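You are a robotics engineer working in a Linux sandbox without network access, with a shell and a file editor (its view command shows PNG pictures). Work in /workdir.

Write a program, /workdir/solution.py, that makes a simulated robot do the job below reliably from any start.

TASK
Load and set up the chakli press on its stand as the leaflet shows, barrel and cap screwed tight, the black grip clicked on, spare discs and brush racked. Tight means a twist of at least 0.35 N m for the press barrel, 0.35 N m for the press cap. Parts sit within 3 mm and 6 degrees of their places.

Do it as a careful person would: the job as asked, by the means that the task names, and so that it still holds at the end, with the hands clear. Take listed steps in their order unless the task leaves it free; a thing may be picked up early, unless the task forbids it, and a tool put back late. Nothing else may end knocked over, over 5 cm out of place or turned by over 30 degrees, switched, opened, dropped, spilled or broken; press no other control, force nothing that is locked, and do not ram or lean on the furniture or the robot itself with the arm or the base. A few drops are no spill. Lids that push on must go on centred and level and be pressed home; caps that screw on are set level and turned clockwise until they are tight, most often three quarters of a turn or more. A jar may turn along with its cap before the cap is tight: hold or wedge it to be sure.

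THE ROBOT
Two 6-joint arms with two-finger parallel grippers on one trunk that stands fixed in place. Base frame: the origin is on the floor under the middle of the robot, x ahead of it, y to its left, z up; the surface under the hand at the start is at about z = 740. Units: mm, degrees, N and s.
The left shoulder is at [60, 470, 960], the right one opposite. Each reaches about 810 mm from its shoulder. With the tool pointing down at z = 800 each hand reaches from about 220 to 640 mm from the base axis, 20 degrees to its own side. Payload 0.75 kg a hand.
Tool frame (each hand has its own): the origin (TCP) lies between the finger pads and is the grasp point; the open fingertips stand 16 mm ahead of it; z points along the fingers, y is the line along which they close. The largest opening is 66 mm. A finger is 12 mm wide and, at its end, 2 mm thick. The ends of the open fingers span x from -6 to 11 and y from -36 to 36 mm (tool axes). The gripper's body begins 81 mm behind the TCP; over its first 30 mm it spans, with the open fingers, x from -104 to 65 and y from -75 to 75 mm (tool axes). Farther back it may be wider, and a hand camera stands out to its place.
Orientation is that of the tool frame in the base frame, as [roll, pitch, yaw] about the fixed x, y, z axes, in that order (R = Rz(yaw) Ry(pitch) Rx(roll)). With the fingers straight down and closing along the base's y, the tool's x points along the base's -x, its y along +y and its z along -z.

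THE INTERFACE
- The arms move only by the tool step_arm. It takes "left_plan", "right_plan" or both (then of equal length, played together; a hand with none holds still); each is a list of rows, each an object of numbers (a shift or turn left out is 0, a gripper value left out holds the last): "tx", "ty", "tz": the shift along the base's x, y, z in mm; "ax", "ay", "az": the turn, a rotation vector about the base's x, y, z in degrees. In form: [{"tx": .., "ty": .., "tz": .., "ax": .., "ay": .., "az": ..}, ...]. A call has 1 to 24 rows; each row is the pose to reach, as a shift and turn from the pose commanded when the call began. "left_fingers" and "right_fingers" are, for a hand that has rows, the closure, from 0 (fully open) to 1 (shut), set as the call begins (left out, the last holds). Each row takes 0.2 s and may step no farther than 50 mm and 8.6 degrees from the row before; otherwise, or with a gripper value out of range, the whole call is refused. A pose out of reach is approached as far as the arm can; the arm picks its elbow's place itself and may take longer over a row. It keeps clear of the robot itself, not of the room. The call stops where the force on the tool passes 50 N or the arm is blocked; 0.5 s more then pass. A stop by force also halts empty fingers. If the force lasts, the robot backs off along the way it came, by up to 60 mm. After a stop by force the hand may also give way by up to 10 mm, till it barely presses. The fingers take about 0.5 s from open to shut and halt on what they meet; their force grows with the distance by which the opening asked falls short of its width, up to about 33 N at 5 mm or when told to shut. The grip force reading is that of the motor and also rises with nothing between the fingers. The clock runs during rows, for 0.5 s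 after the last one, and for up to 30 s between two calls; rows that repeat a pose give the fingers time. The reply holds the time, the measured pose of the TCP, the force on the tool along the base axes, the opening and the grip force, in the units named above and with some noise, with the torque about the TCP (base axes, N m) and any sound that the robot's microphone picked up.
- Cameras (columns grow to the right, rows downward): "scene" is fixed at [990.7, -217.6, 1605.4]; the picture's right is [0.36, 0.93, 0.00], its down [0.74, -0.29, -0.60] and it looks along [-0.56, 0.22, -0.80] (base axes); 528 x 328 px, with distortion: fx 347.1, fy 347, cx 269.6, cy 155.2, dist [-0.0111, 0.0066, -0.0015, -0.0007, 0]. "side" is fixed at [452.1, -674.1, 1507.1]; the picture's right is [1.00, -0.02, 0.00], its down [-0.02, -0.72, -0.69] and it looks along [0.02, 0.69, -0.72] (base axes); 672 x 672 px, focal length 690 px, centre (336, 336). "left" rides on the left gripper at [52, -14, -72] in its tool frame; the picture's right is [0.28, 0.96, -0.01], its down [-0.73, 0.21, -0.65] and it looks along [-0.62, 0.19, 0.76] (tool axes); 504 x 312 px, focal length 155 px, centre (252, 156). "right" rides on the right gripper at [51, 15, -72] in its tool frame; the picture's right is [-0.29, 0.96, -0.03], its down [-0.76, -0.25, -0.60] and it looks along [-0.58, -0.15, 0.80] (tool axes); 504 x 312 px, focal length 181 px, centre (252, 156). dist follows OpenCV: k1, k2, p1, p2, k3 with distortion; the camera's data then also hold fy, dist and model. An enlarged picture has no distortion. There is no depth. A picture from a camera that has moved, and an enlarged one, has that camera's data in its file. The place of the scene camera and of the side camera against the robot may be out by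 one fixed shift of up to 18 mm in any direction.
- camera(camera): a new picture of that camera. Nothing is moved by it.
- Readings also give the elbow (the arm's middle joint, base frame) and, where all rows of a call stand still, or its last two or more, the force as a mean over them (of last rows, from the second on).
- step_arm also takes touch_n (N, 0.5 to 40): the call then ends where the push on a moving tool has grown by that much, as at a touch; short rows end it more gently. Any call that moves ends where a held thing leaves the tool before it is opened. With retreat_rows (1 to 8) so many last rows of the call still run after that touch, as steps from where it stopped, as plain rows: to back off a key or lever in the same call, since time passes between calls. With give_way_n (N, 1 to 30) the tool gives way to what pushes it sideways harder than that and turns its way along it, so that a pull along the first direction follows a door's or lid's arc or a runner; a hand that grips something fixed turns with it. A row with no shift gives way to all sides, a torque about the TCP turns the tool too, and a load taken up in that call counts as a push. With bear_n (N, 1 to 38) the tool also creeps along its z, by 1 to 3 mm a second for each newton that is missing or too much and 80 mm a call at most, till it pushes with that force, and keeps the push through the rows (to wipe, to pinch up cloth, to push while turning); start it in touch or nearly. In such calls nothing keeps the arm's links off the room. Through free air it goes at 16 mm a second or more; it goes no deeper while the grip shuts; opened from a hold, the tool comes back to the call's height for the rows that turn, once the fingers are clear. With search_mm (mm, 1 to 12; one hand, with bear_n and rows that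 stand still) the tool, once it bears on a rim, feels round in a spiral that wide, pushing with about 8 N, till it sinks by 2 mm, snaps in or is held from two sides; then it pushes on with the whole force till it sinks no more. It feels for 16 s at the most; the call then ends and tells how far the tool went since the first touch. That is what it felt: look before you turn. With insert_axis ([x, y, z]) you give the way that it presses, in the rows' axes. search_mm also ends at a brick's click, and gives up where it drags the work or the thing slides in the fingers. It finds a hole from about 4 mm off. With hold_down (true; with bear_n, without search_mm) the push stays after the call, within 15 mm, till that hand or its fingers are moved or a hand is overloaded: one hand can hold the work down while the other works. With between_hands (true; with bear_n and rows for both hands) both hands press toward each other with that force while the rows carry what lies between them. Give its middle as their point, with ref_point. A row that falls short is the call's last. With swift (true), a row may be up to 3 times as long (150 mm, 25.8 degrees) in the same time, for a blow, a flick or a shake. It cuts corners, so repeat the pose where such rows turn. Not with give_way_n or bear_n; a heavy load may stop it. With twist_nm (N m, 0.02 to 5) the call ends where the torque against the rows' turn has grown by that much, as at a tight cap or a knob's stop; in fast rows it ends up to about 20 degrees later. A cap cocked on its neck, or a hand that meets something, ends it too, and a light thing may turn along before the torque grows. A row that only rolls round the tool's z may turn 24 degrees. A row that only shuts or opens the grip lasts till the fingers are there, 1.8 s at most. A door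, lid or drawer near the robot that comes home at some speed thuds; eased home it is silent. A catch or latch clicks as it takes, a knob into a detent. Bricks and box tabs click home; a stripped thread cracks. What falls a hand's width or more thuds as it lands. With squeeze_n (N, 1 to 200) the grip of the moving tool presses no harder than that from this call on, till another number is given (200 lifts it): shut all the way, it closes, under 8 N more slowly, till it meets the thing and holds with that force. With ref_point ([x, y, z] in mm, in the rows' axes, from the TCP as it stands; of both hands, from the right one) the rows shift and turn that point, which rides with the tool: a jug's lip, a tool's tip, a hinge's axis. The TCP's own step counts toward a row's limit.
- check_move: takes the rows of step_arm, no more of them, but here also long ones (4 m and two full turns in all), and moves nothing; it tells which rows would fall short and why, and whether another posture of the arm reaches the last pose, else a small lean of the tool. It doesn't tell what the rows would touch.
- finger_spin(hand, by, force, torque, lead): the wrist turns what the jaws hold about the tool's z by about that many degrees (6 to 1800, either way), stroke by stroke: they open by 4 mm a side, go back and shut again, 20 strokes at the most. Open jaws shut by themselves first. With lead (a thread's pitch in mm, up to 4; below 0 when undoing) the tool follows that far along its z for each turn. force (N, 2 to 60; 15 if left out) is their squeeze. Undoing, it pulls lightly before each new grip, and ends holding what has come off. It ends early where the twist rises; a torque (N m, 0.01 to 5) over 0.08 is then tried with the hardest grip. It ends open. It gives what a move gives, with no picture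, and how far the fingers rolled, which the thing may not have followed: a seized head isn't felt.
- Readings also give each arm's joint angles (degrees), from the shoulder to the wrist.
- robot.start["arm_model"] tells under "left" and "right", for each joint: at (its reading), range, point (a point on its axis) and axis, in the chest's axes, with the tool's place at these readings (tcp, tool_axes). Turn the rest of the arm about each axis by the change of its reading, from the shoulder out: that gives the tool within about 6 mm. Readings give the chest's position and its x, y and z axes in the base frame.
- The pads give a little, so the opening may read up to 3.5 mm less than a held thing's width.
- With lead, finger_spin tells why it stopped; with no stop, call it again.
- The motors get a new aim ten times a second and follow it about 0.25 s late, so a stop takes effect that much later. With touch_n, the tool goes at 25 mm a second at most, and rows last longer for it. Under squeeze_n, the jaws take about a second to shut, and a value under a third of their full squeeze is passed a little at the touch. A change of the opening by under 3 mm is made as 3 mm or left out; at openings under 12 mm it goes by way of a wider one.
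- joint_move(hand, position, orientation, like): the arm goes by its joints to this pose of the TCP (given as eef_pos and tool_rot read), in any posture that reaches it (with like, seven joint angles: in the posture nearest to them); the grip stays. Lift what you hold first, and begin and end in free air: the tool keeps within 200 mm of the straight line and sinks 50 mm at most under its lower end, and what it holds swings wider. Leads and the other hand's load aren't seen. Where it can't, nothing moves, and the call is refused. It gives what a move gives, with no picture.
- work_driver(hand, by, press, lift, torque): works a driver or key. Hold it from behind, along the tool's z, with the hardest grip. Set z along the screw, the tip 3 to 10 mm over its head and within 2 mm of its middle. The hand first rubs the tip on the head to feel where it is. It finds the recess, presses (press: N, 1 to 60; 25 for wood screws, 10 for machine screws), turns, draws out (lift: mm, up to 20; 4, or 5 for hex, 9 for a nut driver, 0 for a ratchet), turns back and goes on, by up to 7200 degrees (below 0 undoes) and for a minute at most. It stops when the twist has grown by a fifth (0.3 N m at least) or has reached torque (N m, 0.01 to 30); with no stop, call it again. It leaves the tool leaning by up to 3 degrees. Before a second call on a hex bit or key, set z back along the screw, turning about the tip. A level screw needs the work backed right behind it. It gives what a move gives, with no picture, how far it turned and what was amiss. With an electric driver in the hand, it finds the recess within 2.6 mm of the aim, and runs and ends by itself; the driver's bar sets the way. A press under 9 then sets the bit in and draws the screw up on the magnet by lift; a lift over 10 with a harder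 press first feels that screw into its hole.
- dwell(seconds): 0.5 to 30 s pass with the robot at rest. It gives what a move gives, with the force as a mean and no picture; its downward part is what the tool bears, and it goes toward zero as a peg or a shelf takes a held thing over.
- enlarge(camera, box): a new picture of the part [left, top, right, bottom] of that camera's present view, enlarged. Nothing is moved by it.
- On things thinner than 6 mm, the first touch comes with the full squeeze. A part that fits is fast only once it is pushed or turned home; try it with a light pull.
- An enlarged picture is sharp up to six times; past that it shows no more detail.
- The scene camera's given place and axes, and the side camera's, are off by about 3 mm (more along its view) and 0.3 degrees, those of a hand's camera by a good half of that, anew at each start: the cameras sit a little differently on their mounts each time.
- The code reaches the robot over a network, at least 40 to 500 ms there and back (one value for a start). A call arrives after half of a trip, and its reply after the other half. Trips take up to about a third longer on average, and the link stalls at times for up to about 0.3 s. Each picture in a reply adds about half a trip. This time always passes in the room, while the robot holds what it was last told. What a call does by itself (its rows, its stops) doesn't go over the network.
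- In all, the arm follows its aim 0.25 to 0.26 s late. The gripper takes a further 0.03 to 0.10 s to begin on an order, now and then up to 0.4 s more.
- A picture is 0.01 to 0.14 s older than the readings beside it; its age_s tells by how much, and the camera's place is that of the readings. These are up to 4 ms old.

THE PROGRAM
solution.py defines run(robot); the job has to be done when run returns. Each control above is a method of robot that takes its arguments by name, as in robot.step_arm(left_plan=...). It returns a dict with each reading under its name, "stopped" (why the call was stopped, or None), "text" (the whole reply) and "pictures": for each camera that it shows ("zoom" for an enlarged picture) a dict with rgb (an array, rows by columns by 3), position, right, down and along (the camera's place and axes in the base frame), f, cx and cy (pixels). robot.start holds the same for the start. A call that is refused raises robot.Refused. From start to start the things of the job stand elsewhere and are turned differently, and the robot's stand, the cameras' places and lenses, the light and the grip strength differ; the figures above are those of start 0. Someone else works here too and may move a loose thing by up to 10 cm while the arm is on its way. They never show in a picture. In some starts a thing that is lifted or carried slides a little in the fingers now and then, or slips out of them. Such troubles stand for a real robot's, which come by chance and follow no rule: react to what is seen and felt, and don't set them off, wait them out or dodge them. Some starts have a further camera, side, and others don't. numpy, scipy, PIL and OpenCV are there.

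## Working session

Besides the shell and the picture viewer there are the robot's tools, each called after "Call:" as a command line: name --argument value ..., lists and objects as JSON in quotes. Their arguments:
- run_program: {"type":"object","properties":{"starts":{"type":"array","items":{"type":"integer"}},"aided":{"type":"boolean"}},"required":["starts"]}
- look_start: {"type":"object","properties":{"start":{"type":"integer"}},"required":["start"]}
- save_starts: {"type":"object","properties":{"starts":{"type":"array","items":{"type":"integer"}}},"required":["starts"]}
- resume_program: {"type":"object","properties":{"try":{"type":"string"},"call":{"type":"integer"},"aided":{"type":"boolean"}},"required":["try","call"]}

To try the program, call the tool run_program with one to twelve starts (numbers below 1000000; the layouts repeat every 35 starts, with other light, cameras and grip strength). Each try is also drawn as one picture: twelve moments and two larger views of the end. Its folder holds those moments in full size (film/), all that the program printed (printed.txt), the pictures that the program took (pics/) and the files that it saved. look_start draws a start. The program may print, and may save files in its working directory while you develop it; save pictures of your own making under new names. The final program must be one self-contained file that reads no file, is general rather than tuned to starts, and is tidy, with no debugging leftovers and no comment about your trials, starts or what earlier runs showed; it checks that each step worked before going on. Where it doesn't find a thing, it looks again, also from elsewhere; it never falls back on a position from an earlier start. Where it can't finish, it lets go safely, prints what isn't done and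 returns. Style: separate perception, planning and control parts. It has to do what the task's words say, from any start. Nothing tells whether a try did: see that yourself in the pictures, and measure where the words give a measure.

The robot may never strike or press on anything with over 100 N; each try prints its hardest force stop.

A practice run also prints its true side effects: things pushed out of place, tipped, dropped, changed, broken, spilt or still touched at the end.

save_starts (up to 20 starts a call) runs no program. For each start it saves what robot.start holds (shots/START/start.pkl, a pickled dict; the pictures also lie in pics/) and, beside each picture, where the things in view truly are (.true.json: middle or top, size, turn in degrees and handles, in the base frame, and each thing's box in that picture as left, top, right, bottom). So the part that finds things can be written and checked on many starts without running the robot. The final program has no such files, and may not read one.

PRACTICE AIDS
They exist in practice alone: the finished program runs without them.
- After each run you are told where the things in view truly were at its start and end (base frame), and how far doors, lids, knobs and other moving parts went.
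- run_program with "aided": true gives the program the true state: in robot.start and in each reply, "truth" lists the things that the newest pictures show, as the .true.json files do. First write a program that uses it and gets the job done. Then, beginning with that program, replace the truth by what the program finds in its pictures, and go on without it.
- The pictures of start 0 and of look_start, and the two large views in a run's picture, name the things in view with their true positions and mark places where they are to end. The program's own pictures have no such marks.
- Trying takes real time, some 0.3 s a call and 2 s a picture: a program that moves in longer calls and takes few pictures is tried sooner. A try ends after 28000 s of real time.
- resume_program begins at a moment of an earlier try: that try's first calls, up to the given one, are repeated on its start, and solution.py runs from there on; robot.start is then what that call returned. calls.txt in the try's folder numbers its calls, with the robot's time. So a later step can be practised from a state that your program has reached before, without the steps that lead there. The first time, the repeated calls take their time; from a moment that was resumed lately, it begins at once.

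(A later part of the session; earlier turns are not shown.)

Call:
run_program --starts '[280,281,282,283,284,285,286,287,288,289,290,291]'

```text
start 280: the program ran to its end; ended at 1844 s after 953 calls; force stops 0; side effects: none; picture: runs/063_start280/film.png
truly, at the start (base frame, mm): press stand middle [443.0, -49.0, 763.0], turned 11.0 degrees; steel press disc middle [485.0, -364.0, 775.0], turned 92.0 degrees; steel press disc middle [515.0, -362.0, 775.0], turned 92.0 degrees; steel press disc middle [545.0, -361.0, 775.0], turned 92.0 degrees; steel press disc middle [576.0, -360.0, 775.0], turned 92.0 degrees; steel press disc middle [606.0, -359.0, 775.0], turned 92.0 degrees; steel press disc middle [636.0, -357.0, 775.0], turned 92.0 degrees; six sided press ring middle [536.0, 157.0, 760.0], turned 96.0 degrees; brass star disc middle [442.0, -271.0, 762.0], turned 55.0 degrees; dough roll middle [409.0, 297.0, 781.0], turned 97.0 degrees; press plunger middle [484.0, 222.0, 796.0], turned 31.0 degrees; steel wing grip middle [357.0, 193.0, 762.0], turned -91.0 degrees; blue disc brush middle [615.0, -284.0, 795.0], turned 88.0 degrees; press barrel middle [621.0, 381.0, 767.0], turned 28.0 degrees; press cap middle [480.0, 110.0, 765.0], turned 47.0 degrees; black palm grip middle [547.0, -250.0, 766.0], turned 60.0 degrees
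truly, at the end (base frame, mm): press stand middle [409.0, -42.0, 763.0], turned 8.0 degrees; steel press disc middle [333.0, -6.0, 775.0], turned 98.0 degrees; steel press disc middle [361.0, -3.0, 775.0], turned 98.0 degrees; steel press disc middle [389.0, 3.0, 775.0], turned 98.0 degrees; steel press disc middle [417.0, 6.0, 775.0], turned 98.0 degrees; steel press disc middle [445.0, 10.0, 775.0], turned 98.0 degrees; steel press disc middle [473.0, 15.0, 775.0], turned 98.0 degrees; six sided press ring middle [414.0, -72.0, 768.0], turned 6.0 degrees; brass star disc middle [414.0, -72.0, 766.0], turned 80.0 degrees; dough roll middle [414.0, -71.0, 797.0], turned -138.0 degrees; press plunger middle [413.0, -72.0, 871.0], turned 53.0 degrees; steel wing grip middle [414.0, -72.0, 841.0], turned 152.0 degrees; blue disc brush middle [615.0, -285.0, 795.0], turned 88.0 degrees; press barrel middle [414.0, -72.0, 812.0], turned 98.0 degrees; press cap middle [414.0, -72.0, 858.0], turned 49.0 degrees; black palm grip middle [547.0, -250.0, 766.0], turned 60.0 degrees
Stopped, because the cap is tight short of its seat. Not done: cap, black grip, brush.

start 281: the program ran to its end; ended at 1928 s after 972 calls; force stops 0; side effects: none; picture: runs/063_start281/film.png
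truly, at the start (base frame, mm): press stand middle [453.0, -44.0, 768.0], turned 162.0 degrees; steel press disc middle [354.0, -343.0, 780.0], turned 87.0 degrees; steel press disc middle [385.0, -345.0, 780.0], turned 87.0 degrees; steel press disc middle [416.0, -346.0, 780.0], turned 87.0 degrees; steel press disc middle [447.0, -348.0, 780.0], turned 87.0 degrees; steel press disc middle [479.0, -350.0, 780.0], turned 87.0 degrees; steel press disc middle [510.0, -352.0, 780.0], turned 87.0 degrees; six sided press ring middle [510.0, 106.0, 762.0], turned 100.0 degrees; brass star disc middle [324.0, -244.0, 768.0], turned 89.0 degrees; dough roll middle [460.0, 347.0, 787.0], turned 76.0 degrees; press plunger middle [492.0, 221.0, 803.0], turned -145.0 degrees; steel wing grip middle [355.0, 243.0, 768.0], turned -77.0 degrees; blue disc brush middle [500.0, -255.0, 801.0], turned -51.0 degrees; press barrel middle [568.0, 298.0, 785.0], turned 152.0 degrees; press cap middle [453.0, 152.0, 772.0], turned 167.0 degrees; black palm grip middle [398.0, -222.0, 771.0], turned -18.0 degrees
truly, at the end (base frame, mm): press stand middle [374.0, -65.0, 768.0], turned 172.0 degrees; steel press disc middle [439.0, -122.0, 780.0], turned 82.0 degrees; steel press disc middle [411.0, -120.0, 780.0], turned 82.0 degrees; steel press disc middle [382.0, -114.0, 780.0], turned 82.0 degrees; steel press disc middle [354.0, -110.0, 780.0], turned 82.0 degrees; steel press disc middle [325.0, -107.0, 780.0], turned 82.0 degrees; steel press disc middle [295.0, -104.0, 780.0], turned 82.0 degrees; six sided press ring middle [378.0, -34.0, 774.0], turned 52.0 degrees; brass star disc middle [378.0, -35.0, 772.0], turned 93.0 degrees; dough roll middle [380.0, -33.0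, 803.0], turned -110.0 degrees; press plunger middle [378.0, -35.0, 879.0], turned 158.0 degrees; steel wing grip middle [378.0, -35.0, 849.0], turned 177.0 degrees; blue disc brush middle [299.0, -1.0, 816.0], turned -8.0 degrees; press barrel middle [378.0, -34.0, 819.0], turned 128.0 degrees; press cap middle [378.0, -34.0, 866.0], turned 174.0 degrees; black palm grip middle [378.0, -35.0, 924.0], turned -33.0 degrees

start 282: the program ran to its end; ended at 1849 s after 890 calls; force stops 0; side effects: none; picture: runs/063_start282/film.png
truly, at the start (base frame, mm): press stand middle [503.0, 11.0, 772.0], turned -75.0 degrees; steel press disc middle [439.0, -303.0, 783.0], turned 97.0 degrees; steel press disc middle [469.0, -300.0, 783.0], turned 97.0 degrees; steel press disc middle [498.0, -296.0, 783.0], turned 97.0 degrees; steel press disc middle [527.0, -293.0, 783.0], turned 97.0 degrees; steel press disc middle [557.0, -289.0, 783.0], turned 97.0 degrees; steel press disc middle [586.0, -286.0, 783.0], turned 97.0 degrees; six sided press ring middle [534.0, 209.0, 771.0], turned 0.0 degrees; brass star disc middle [390.0, -221.0, 771.0], turned 82.0 degrees; dough roll middle [452.0, 305.0, 791.0], turned -38.0 degrees; press plunger middle [426.0, 482.0, 761.0], turned 55.0 degrees; steel wing grip middle [335.0, 267.0, 773.0], turned -95.0 degrees; blue disc brush middle [543.0, -181.0, 803.0], turned 61.0 degrees; press barrel middle [552.0, 359.0, 788.0], turned 67.0 degrees; press cap middle [420.0, 217.0, 776.0], turned 43.0 degrees; black palm grip middle [347.0, -54.0, 763.0], turned -108.0 degrees
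truly, at the end (base frame, mm): press stand middle [372.0, -24.0, 772.0], turned -79.0 degrees; steel press disc middle [405.0, 53.0, 783.0], turned -169.0 degrees; steel press disc middle [409.0, 25.0, 783.0], turned -169.0 degrees; steel press disc middle [415.0, -2.0, 783.0], turned -169.0 degrees; steel press disc middle [418.0, -29.0, 783.0], turned -169.0 degrees; steel press disc middle [424.0, -56.0, 783.0], turned -169.0 degrees; steel press disc middle [429.0, -84.0, 783.0], turned -169.0 degrees; six sided press ring middle [344.0, -30.0, 777.0], turned -20.0 degrees; brass star disc middle [344.0, -30.0, 775.0], turned 89.0 degrees; dough roll middle [343.0, -30.0, 805.0], turned -107.0 degrees; press plunger middle [344.0, -31.0, 877.0], turned 59.0 degrees; steel wing grip middle [343.0, -29.0, 848.0], turned -80.0 degrees; blue disc brush middle [337.0, -111.0, 817.0], turned 91.0 degrees; press barrel middle [344.0, -30.0, 820.0], turned -88.0 degrees; press cap middle [344.0, -30.0, 865.0], turned -78.0 degrees; black palm grip middle [344.0, -31.0, 920.0], turned 156.0 degrees

start 283: the program ran to its end; ended at 1029 s after 523 calls; force stops 0; side effects: none; picture: runs/063_start283/film.png
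truly, at the start (base frame, mm): press stand middle [385.0, -18.0, 760.0], turned 145.0 degrees; steel press disc middle [371.0, -306.0, 771.0], turned 78.0 degrees; steel press disc middle [400.0, -312.0, 771.0], turned 78.0 degrees; steel press disc middle [430.0, -319.0, 771.0], turned 78.0 degrees; steel press disc middle [459.0, -325.0, 771.0], turned 78.0 degrees; steel press disc middle [489.0, -332.0, 771.0], turned 78.0 degrees; steel press disc middle [519.0, -338.0, 771.0], turned 78.0 degrees; six sided press ring middle [554.0, 180.0, 758.0], turned -170.0 degrees; brass star disc middle [351.0, -212.0, 759.0], turned -109.0 degrees; dough roll middle [416.0, 273.0, 778.0], turned 51.0 degrees; press plunger middle [540.0, 246.0, 793.0], turned 106.0 degrees; steel wing grip middle [346.0, 270.0, 761.0], turned 114.0 degrees; blue disc brush middle [505.0, -258.0, 792.0], turned -127.0 degrees; press barrel middle [548.0, 355.0, 773.0], turned 30.0 degrees; press cap middle [450.0, 198.0, 763.0], turned 68.0 degrees; black palm grip middle [415.0, -242.0, 762.0], turned -174.0 degrees
truly, at the end (base frame, mm): press stand middle [395.0, 22.0, 760.0], turned 147.0 degrees; steel press disc middle [429.0, -56.0, 771.0], turned 57.0 degrees; steel press disc middle [406.0, -40.0, 771.0], turned 57.0 degrees; steel press disc middle [382.0, -24.0, 771.0], turned 57.0 degrees; steel press disc middle [358.0, -10.0, 771.0], turned 57.0 degrees; steel press disc middle [334.0, 5.0, 771.0], turned -123.0 degrees; steel press disc middle [311.0, 21.0, 771.0], turned 57.0 degrees; six sided press ring middle [411.0, 48.0, 765.0], turned 147.0 degrees; brass star disc middle [411.0, 48.0, 763.0], turned 137.0 degrees; dough roll middle [416.0, 273.0, 778.0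], turned 51.0 degrees; press plunger middle [540.0, 246.0, 793.0], turned 106.0 degrees; steel wing grip middle [346.0, 270.0, 761.0], turned 114.0 degrees; blue disc brush middle [505.0, -258.0, 792.0], turned -127.0 degrees; press barrel middle [909.0, 462.0, 763.0], turned -8.0 degrees; press cap middle [450.0, 198.0, 763.0], turned 68.0 degrees; black palm grip middle [415.0, -242.0, 762.0], turned -174.0 degrees
Stopped, because not found: barrel. Not done: barrel, dough, plunger, wing grip, cap, black grip, brush.

start 284: the program ran to its end; ended at 1860 s after 936 calls; force stops 0; side effects: none; picture: runs/063_start284/film.png
truly, at the start (base frame, mm): press stand middle [505.0, -22.0, 772.0], turned 87.0 degrees; steel press disc middle [422.0, -311.0, 783.0], turned 87.0 degrees; steel press disc middle [451.0, -312.0, 783.0], turned 87.0 degrees; steel press disc middle [480.0, -313.0, 783.0], turned 87.0 degrees; steel press disc middle [508.0, -315.0, 783.0], turned 87.0 degrees; steel press disc middle [537.0, -316.0, 783.0], turned 87.0 degrees; steel press disc middle [566.0, -317.0, 783.0], turned 87.0 degrees; six sided press ring middle [521.0, 173.0, 770.0], turned 18.0 degrees; brass star disc middle [385.0, -220.0, 771.0], turned -110.0 degrees; dough roll middle [586.0, 341.0, 789.0], turned -60.0 degrees; press plunger middle [595.0, 267.0, 803.0], turned 28.0 degrees; steel wing grip middle [341.0, 281.0, 772.0], turned -77.0 degrees; blue disc brush middle [551.0, -249.0, 802.0], turned -115.0 degrees; press barrel middle [523.0, 359.0, 786.0], turned 83.0 degrees; press cap middle [442.0, 208.0, 775.0], turned -128.0 degrees; black palm grip middle [457.0, -215.0, 774.0], turned -139.0 degrees
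truly, at the end (base frame, mm): press stand middle [366.0, -39.0, 772.0], turned 98.0 degrees; steel press disc middle [330.0, -111.0, 783.0], turned 8.0 degrees; steel press disc middle [328.0, -85.0, 783.0], turned -172.0 degrees; steel press disc middle [323.0, -59.0, 783.0], turned -172.0 degrees; steel press disc middle [319.0, -31.0, 783.0], turned -172.0 degrees; steel press disc middle [317.0, -4.0, 783.0], turned -173.0 degrees; steel press disc middle [312.0, 21.0, 783.0], turned -172.0 degrees; six sided press ring middle [394.0, -35.0, 777.0], turned -24.0 degrees; brass star disc middle [394.0, -35.0, 775.0], turned -135.0 degrees; dough roll middle [395.0, -35.0, 804.0], turned 113.0 degrees; press plunger middle [394.0, -35.0, 874.0], turned -2.0 degrees; steel wing grip middle [394.0, -36.0, 846.0], turned 96.0 degrees; blue disc brush middle [405.0, 44.0, 816.0], turned -119.0 degrees; press barrel middle [394.0, -35.0, 818.0], turned 116.0 degrees; press cap middle [394.0, -35.0, 862.0], turned -146.0 degrees; black palm grip middle [394.0, -35.0, 916.0], turned -137.0 degrees

start 285: the program ran to its end; ended at 1523 s after 867 calls; force stops 0; side effects: none; picture: runs/063_start285/film.png
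truly, at the start (base frame, mm): press stand middle [441.0, 119.0, 769.0], turned -5.0 degrees; steel press disc middle [429.0, -222.0, 781.0], turned 98.0 degrees; steel press disc middle [459.0, -218.0, 781.0], turned 98.0 degrees; steel press disc middle [489.0, -214.0, 781.0], turned 98.0 degrees; steel press disc middle [519.0, -210.0, 781.0], turned 98.0 degrees; steel press disc middle [549.0, -206.0, 781.0], turned 98.0 degrees; steel press disc middle [579.0, -202.0, 781.0], turned 98.0 degrees; six sided press ring middle [535.0, 309.0, 767.0], turned -149.0 degrees; brass star disc middle [378.0, -132.0, 768.0], turned -75.0 degrees; dough roll middle [306.0, 470.0, 787.0], turned -58.0 degrees; press plunger middle [553.0, 421.0, 802.0], turned -126.0 degrees; steel wing grip middle [336.0, 375.0, 768.0], turned -89.0 degrees; blue disc brush middle [537.0, -125.0, 801.0], turned -136.0 degrees; press barrel middle [512.0, 481.0, 784.0], turned 169.0 degrees; press cap middle [445.0, 264.0, 772.0], turned 156.0 degrees; black palm grip middle [456.0, -94.0, 772.0], turned -76.0 degrees
truly, at the end (base frame, mm): press stand middle [390.0, 65.0, 769.0], turned -15.0 degrees; steel press disc middle [334.0, 129.0, 781.0], turned 75.0 degrees; steel press disc middle [362.0, 121.0, 781.0], turned 75.0 degrees; steel press disc middle [389.0, 113.0, 781.0], turned 75.0 degrees; steel press disc middle [416.0, 107.0, 781.0], turned 75.0 degrees; steel press disc middle [443.0, 100.0, 781.0], turned 75.0 degrees; steel press disc middle [470.0, 91.0, 781.0], turned 75.0 degrees; six sided press ring middle [382.0, 36.0, 774.0], turned 103.0 degrees; brass star disc middle [383.0, 35.0, 772.0], turned 131.0 degrees; dough roll middle [380.0, 37.0, 803.0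], turned 175.0 degrees; press plunger middle [383.0, 37.0, 876.0], turned 178.0 degrees; steel wing grip middle [382.0, 37.0, 847.0], turned 165.0 degrees; blue disc brush middle [454.0, -6.0, 815.0], turned -132.0 degrees; press barrel middle [382.0, 36.0, 818.0], turned 144.0 degrees; press cap middle [382.0, 36.0, 864.0], turned 147.0 degrees; black palm grip middle [383.0, 37.0, 920.0], turned -11.0 degrees

start 286: the program ran to its end; ended at 1485 s after 873 calls; force stops 0; side effects: none; picture: runs/063_start286/film.png
truly, at the start (base frame, mm): press stand middle [453.0, -16.0, 770.0], turned 174.0 degrees; steel press disc middle [429.0, -342.0, 781.0], turned 91.0 degrees; steel press disc middle [459.0, -342.0, 781.0], turned 91.0 degrees; steel press disc middle [489.0, -342.0, 781.0], turned 91.0 degrees; steel press disc middle [520.0, -341.0, 781.0], turned 91.0 degrees; steel press disc middle [550.0, -341.0, 781.0], turned 91.0 degrees; steel press disc middle [580.0, -341.0, 781.0], turned 91.0 degrees; six sided press ring middle [521.0, 161.0, 767.0], turned 144.0 degrees; brass star disc middle [385.0, -252.0, 769.0], turned 84.0 degrees; dough roll middle [335.0, 320.0, 787.0], turned -152.0 degrees; press plunger middle [464.0, 294.0, 803.0], turned -46.0 degrees; steel wing grip middle [352.0, 227.0, 769.0], turned -81.0 degrees; blue disc brush middle [564.0, -247.0, 802.0], turned 120.0 degrees; press barrel middle [594.0, 292.0, 781.0], turned -42.0 degrees; press cap middle [437.0, 157.0, 772.0], turned -143.0 degrees; black palm grip middle [459.0, -225.0, 772.0], turned -83.0 degrees
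truly, at the end (base frame, mm): press stand middle [396.0, -84.0, 770.0], turned 178.0 degrees; steel press disc middle [465.0, -131.0, 782.0], turned 88.0 degrees; steel press disc middle [438.0, -130.0, 781.0], turned 88.0 degrees; steel press disc middle [409.0, -131.0, 782.0], turned 88.0 degrees; steel press disc middle [381.0, -130.0, 782.0], turned 88.0 degrees; steel press disc middle [352.0, -128.0, 781.0], turned 88.0 degrees; steel press disc middle [324.0, -128.0, 782.0], turned 89.0 degrees; six sided press ring middle [397.0, -53.0, 775.0], turned 117.0 degrees; brass star disc middle [396.0, -54.0, 773.0], turned 94.0 degrees; dough roll middle [397.0, -53.0, 804.0], turned -104.0 degrees; press plunger middle [397.0, -54.0, 877.0], turned -137.0 degrees; steel wing grip middle [397.0, -53.0, 848.0], turned 179.0 degrees; blue disc brush middle [317.0, -28.0, 816.0], turned 79.0 degrees; press barrel middle [397.0, -53.0, 819.0], turned 90.0 degrees; press cap middle [397.0, -53.0, 865.0], turned -75.0 degrees; black palm grip middle [397.0, -54.0, 921.0], turned -90.0 degrees

start 287: the program ran to its end; ended at 1650 s after 841 calls; force stops 0; side effects: none; picture: runs/063_start287/film.png
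truly, at the start (base frame, mm): press stand middle [449.0, -83.0, 769.0], turned -69.0 degrees; steel press disc middle [415.0, -423.0, 779.0], turned 98.0 degrees; steel press disc middle [443.0, -419.0, 779.0], turned 98.0 degrees; steel press disc middle [472.0, -416.0, 779.0], turned 98.0 degrees; steel press disc middle [500.0, -412.0, 779.0], turned 98.0 degrees; steel press disc middle [529.0, -408.0, 779.0], turned 98.0 degrees; steel press disc middle [557.0, -404.0, 779.0], turned 98.0 degrees; six sided press ring middle [536.0, 89.0, 767.0], turned -61.0 degrees; brass star disc middle [368.0, -339.0, 768.0], turned -84.0 degrees; dough roll middle [327.0, 289.0, 787.0], turned 171.0 degrees; press plunger middle [471.0, 289.0, 801.0], turned -85.0 degrees; steel wing grip middle [344.0, 199.0, 770.0], turned 71.0 degrees; blue disc brush middle [531.0, -296.0, 799.0], turned -143.0 degrees; press barrel middle [476.0, 232.0, 784.0], turned -6.0 degrees; press cap middle [422.0, 130.0, 772.0], turned 44.0 degrees; black palm grip middle [443.0, -314.0, 771.0], turned -97.0 degrees
truly, at the end (base frame, mm): press stand middle [404.0, -60.0, 769.0], turned -73.0 degrees; steel press disc middle [427.0, 18.0, 779.0], turned -163.0 degrees; steel press disc middle [435.0, -8.0, 780.0], turned -163.0 degrees; steel press disc middle [441.0, -35.0, 780.0], turned -163.0 degrees; steel press disc middle [451.0, -59.0, 780.0], turned -163.0 degrees; steel press disc middle [458.0, -85.0, 780.0], turned -163.0 degrees; steel press disc middle [465.0, -111.0, 779.0], turned -163.0 degrees; six sided press ring middle [377.0, -68.0, 773.0], turned -73.0 degrees; brass star disc middle [377.0, -69.0, 772.0], turned -62.0 degrees; dough roll middle [376.0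, -69.0, 800.0], turned -61.0 degrees; press plunger middle [376.0, -68.0, 870.0], turned -70.0 degrees; steel wing grip middle [377.0, -68.0, 843.0], turned -72.0 degrees; blue disc brush middle [379.0, -148.0, 812.0], turned -100.0 degrees; press barrel middle [377.0, -68.0, 815.0], turned 25.0 degrees; press cap middle [377.0, -68.0, 859.0], turned 9.0 degrees; black palm grip middle [376.0, -68.0, 912.0], turned -71.0 degrees

start 288: the program ran to its end; ended at 1656 s after 873 calls; force stops 0; side effects: none; picture: runs/063_start288/film.png
truly, at the start (base frame, mm): press stand middle [430.0, -9.0, 760.0], turned 97.0 degrees; steel press disc middle [486.0, -306.0, 772.0], turned 97.0 degrees; steel press disc middle [517.0, -303.0, 772.0], turned 97.0 degrees; steel press disc middle [547.0, -299.0, 772.0], turned 97.0 degrees; steel press disc middle [578.0, -295.0, 772.0], turned 97.0 degrees; steel press disc middle [609.0, -292.0, 772.0], turned 97.0 degrees; steel press disc middle [640.0, -288.0, 772.0], turned 97.0 degrees; six sided press ring middle [545.0, 167.0, 757.0], turned 145.0 degrees; brass star disc middle [437.0, -213.0, 759.0], turned 95.0 degrees; dough roll middle [359.0, 338.0, 778.0], turned -106.0 degrees; press plunger middle [427.0, 146.0, 793.0], turned -111.0 degrees; steel wing grip middle [377.0, 237.0, 758.0], turned 85.0 degrees; blue disc brush middle [588.0, -191.0, 793.0], turned 14.0 degrees; press barrel middle [513.0, 281.0, 775.0], turned -171.0 degrees; press cap middle [467.0, 196.0, 762.0], turned -59.0 degrees; black palm grip middle [493.0, -196.0, 763.0], turned -41.0 degrees
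truly, at the end (base frame, mm): press stand middle [389.0, -35.0, 760.0], turned 95.0 degrees; steel press disc middle [349.0, -111.0, 772.0], turned -175.0 degrees; steel press disc middle [345.0, -83.0, 772.0], turned -175.0 degrees; steel press disc middle [342.0, -54.0, 772.0], turned -175.0 degrees; steel press disc middle [339.0, -24.0, 772.0], turned -175.0 degrees; steel press disc middle [336.0, 4.0, 772.0], turned -175.0 degrees; steel press disc middle [334.0, 33.0, 772.0], turned -175.0 degrees; six sided press ring middle [420.0, -32.0, 765.0], turned 93.0 degrees; brass star disc middle [421.0, -33.0, 764.0], turned 131.0 degrees; dough roll middle [422.0, -33.0, 795.0], turned -61.0 degrees; press plunger middle [421.0, -33.0, 871.0], turned -168.0 degrees; steel wing grip middle [420.0, -32.0, 841.0], turned -85.0 degrees; blue disc brush middle [435.0, 53.0, 808.0], turned 10.0 degrees; press barrel middle [420.0, -32.0, 810.0], turned 37.0 degrees; press cap middle [420.0, -32.0, 858.0], turned -145.0 degrees; black palm grip middle [420.0, -33.0, 916.0], turned -36.0 degrees

start 289: the program ran to its end; ended at 1359 s after 800 calls; force stops 0; side effects: none; picture: runs/063_start289/film.png
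truly, at the start (base frame, mm): press stand middle [503.0, 5.0, 760.0], turned -88.0 degrees; steel press disc middle [436.0, -322.0, 771.0], turned 83.0 degrees; steel press disc middle [492.0, -323.0, 771.0], turned 102.0 degrees; steel press disc middle [522.0, -316.0, 771.0], turned 102.0 degrees; steel press disc middle [552.0, -310.0, 771.0], turned 102.0 degrees; steel press disc middle [582.0, -303.0, 771.0], turned 102.0 degrees; steel press disc middle [612.0, -297.0, 771.0], turned 102.0 degrees; six sided press ring middle [544.0, 168.0, 757.0], turned 167.0 degrees; brass star disc middle [403.0, -248.0, 759.0], turned -74.0 degrees; dough roll middle [433.0, 315.0, 777.0], turned -120.0 degrees; press plunger middle [599.0, 276.0, 793.0], turned 39.0 degrees; steel wing grip middle [339.0, 230.0, 758.0], turned -102.0 degrees; blue disc brush middle [584.0, -225.0, 792.0], turned -136.0 degrees; press barrel middle [588.0, 362.0, 770.0], turned -24.0 degrees; press cap middle [471.0, 178.0, 762.0], turned 63.0 degrees; black palm grip middle [487.0, -214.0, 762.0], turned -66.0 degrees
truly, at the end (base frame, mm): press stand middle [383.0, -46.0, 760.0], turned -92.0 degrees; steel press disc middle [432.0, 22.0, 772.0], turned 178.0 degrees; steel press disc middle [433.0, -5.0, 772.0], turned 178.0 degrees; steel press disc middle [429.0, -34.0, 771.0], turned 177.0 degrees; steel press disc middle [429.0, -63.0, 772.0], turned 178.0 degrees; steel press disc middle [427.0, -91.0, 772.0], turned 178.0 degrees; steel press disc middle [426.0, -120.0, 772.0], turned 177.0 degrees; six sided press ring middle [353.0, -45.0, 765.0], turned -155.0 degrees; brass star disc middle [353.0, -46.0, 763.0], turned -98.0 degrees; dough roll middle [352.0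, -44.0, 794.0], turned 45.0 degrees; press plunger middle [353.0, -45.0, 868.0], turned -5.0 degrees; steel wing grip middle [353.0, -46.0, 838.0], turned 84.0 degrees; blue disc brush middle [582.0, -226.0, 792.0], turned -136.0 degrees; press barrel middle [353.0, -45.0, 809.0], turned 108.0 degrees; press cap middle [353.0, -45.0, 856.0], turned 69.0 degrees; black palm grip middle [543.0, -250.0, 762.0], turned -65.0 degrees
Stopped, because the black grip cannot be reached. Not done: black grip, brush.

start 290: the program ran to its end; ended at 1603 s after 933 calls; force stops 0; side effects: none; picture: runs/063_start290/film.png
truly, at the start (base frame, mm): press stand middle [455.0, 82.0, 765.0], turned -103.0 degrees; steel press disc middle [350.0, -258.0, 776.0], turned 94.0 degrees; steel press disc middle [378.0, -256.0, 776.0], turned 94.0 degrees; steel press disc middle [407.0, -254.0, 776.0], turned 94.0 degrees; steel press disc middle [436.0, -252.0, 776.0], turned 94.0 degrees; steel press disc middle [465.0, -250.0, 776.0], turned 94.0 degrees; steel press disc middle [494.0, -249.0, 776.0], turned 94.0 degrees; six sided press ring middle [496.0, 260.0, 764.0], turned -92.0 degrees; brass star disc middle [303.0, -171.0, 764.0], turned 78.0 degrees; dough roll middle [335.0, 225.0, 783.0], turned -31.0 degrees; press plunger middle [340.0, 541.0, 755.0], turned 139.0 degrees; steel wing grip middle [308.0, 340.0, 767.0], turned 92.0 degrees; blue disc brush middle [451.0, -151.0, 795.0], turned -165.0 degrees; press barrel middle [448.0, 403.0, 781.0], turned 15.0 degrees; press cap middle [381.0, 261.0, 769.0], turned 136.0 degrees; black palm grip middle [399.0, -163.0, 768.0], turned -1.0 degrees
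truly, at the end (base frame, mm): press stand middle [386.0, 22.0, 765.0], turned -101.0 degrees; steel press disc middle [441.0, 80.0, 776.0], turned 169.0 degrees; steel press disc middle [438.0, 52.0, 776.0], turned 169.0 degrees; steel press disc middle [433.0, 26.0, 776.0], turned 169.0 degrees; steel press disc middle [428.0, 0.0, 776.0], turned 169.0 degrees; steel press disc middle [423.0, -26.0, 776.0], turned 169.0 degrees; steel press disc middle [416.0, -52.0, 776.0], turned 169.0 degrees; six sided press ring middle [358.0, 27.0, 770.0], turned -103.0 degrees; brass star disc middle [357.0, 28.0, 768.0], turned -123.0 degrees; dough roll middle [358.0, 27.0, 797.0], turned -51.0 degrees; press plunger middle [358.0, 28.0, 868.0], turned 36.0 degrees; steel wing grip middle [358.0, 27.0, 840.0], turned -100.0 degrees; blue disc brush middle [323.0, -44.0, 809.0], turned -157.0 degrees; press barrel middle [358.0, 27.0, 812.0], turned 149.0 degrees; press cap middle [358.0, 27.0, 856.0], turned 167.0 degrees; black palm grip middle [358.0, 28.0, 909.0], turned -102.0 degrees

start 291: the program ran to its end; ended at 1427 s after 822 calls; force stops 0; side effects: none; picture: runs/063_start291/film.png
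truly, at the start (base frame, mm): press stand middle [460.0, -78.0, 772.0], turned -95.0 degrees; steel press disc middle [350.0, -385.0, 783.0], turned 88.0 degrees; steel press disc middle [379.0, -385.0, 783.0], turned 88.0 degrees; steel press disc middle [408.0, -386.0, 783.0], turned 88.0 degrees; steel press disc middle [437.0, -387.0, 783.0], turned 88.0 degrees; steel press disc middle [466.0, -388.0, 783.0], turned 88.0 degrees; steel press disc middle [496.0, -389.0, 783.0], turned 88.0 degrees; six sided press ring middle [502.0, 93.0, 770.0], turned -89.0 degrees; brass star disc middle [317.0, -290.0, 771.0], turned -80.0 degrees; dough roll middle [283.0, 75.0, 790.0], turned 146.0 degrees; press plunger middle [417.0, 198.0, 804.0], turned 27.0 degrees; steel wing grip middle [338.0, 190.0, 772.0], turned -97.0 degrees; blue disc brush middle [486.0, -320.0, 803.0], turned 172.0 degrees; press barrel middle [560.0, 283.0, 787.0], turned 8.0 degrees; press cap middle [428.0, 115.0, 775.0], turned -133.0 degrees; black palm grip middle [396.0, -284.0, 775.0], turned -105.0 degrees
truly, at the end (base frame, mm): press stand middle [345.0, -55.0, 772.0], turned -91.0 degrees; steel press disc middle [391.0, 13.0, 783.0], turned 179.0 degrees; steel press disc middle [389.0, -15.0, 783.0], turned 179.0 degrees; steel press disc middle [388.0, -42.0, 783.0], turned 179.0 degrees; steel press disc middle [390.0, -69.0, 783.0], turned 179.0 degrees; steel press disc middle [390.0, -96.0, 783.0], turned 179.0 degrees; steel press disc middle [387.0, -123.0, 783.0], turned 179.0 degrees; six sided press ring middle [315.0, -54.0, 777.0], turned -33.0 degrees; brass star disc middle [315.0, -55.0, 775.0], turned -73.0 degrees; dough roll middle [317.0, -54.0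, 805.0], turned 135.0 degrees; press plunger middle [316.0, -55.0, 876.0], turned -26.0 degrees; steel wing grip middle [316.0, -55.0, 847.0], turned 90.0 degrees; blue disc brush middle [293.0, -132.0, 816.0], turned -151.0 degrees; press barrel middle [315.0, -54.0, 819.0], turned 132.0 degrees; press cap middle [315.0, -54.0, 864.0], turned -100.0 degrees; black palm grip middle [316.0, -55.0, 918.0], turned -74.0 degrees
```

```bash
cd /workdir; ls; ls runs | tail -30
```

```text
build.py
dd.py
dev.py
devhead.py
devtail.py
dn.py
e.py
ed.py
exp
final_060.py
final_063.py
hs.py
lg
lint.py
lt.py
mont.py
mp.py
mv.py
ovs
ph
pics
pk.py
pl.py
pp
raw.py
rb.py
rs
runs
shots
solution.py
src
start0
ta.py
tc.py
th.py
tl.py
tm.py
tr.py
tru.py
tw.py
tx.py
ty.py
tz.py
v
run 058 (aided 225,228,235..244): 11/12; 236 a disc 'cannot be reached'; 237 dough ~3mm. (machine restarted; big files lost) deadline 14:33
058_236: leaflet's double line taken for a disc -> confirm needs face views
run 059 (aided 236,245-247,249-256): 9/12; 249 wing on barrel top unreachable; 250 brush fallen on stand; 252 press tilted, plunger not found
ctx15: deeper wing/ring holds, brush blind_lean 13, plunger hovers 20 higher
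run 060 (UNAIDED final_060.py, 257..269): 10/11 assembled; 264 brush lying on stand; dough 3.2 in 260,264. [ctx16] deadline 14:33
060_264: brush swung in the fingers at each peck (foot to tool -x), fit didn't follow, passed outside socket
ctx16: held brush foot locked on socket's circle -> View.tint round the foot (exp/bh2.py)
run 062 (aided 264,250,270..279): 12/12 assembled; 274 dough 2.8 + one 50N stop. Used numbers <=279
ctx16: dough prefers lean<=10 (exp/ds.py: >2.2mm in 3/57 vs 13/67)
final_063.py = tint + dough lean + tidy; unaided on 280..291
060_start263
060_start264
060_start265
060_start266
060_start267
060_start269
062_start250
062_start264
062_start270
062_start271
062_start272
062_start273
062_start274
062_start275
062_start276
062_start277
062_start278
062_start279
063_start280
063_start281
063_start282
063_start283
063_start284
063_start285
063_start286
063_start287
063_start288
063_start289
063_start290
063_start291
```

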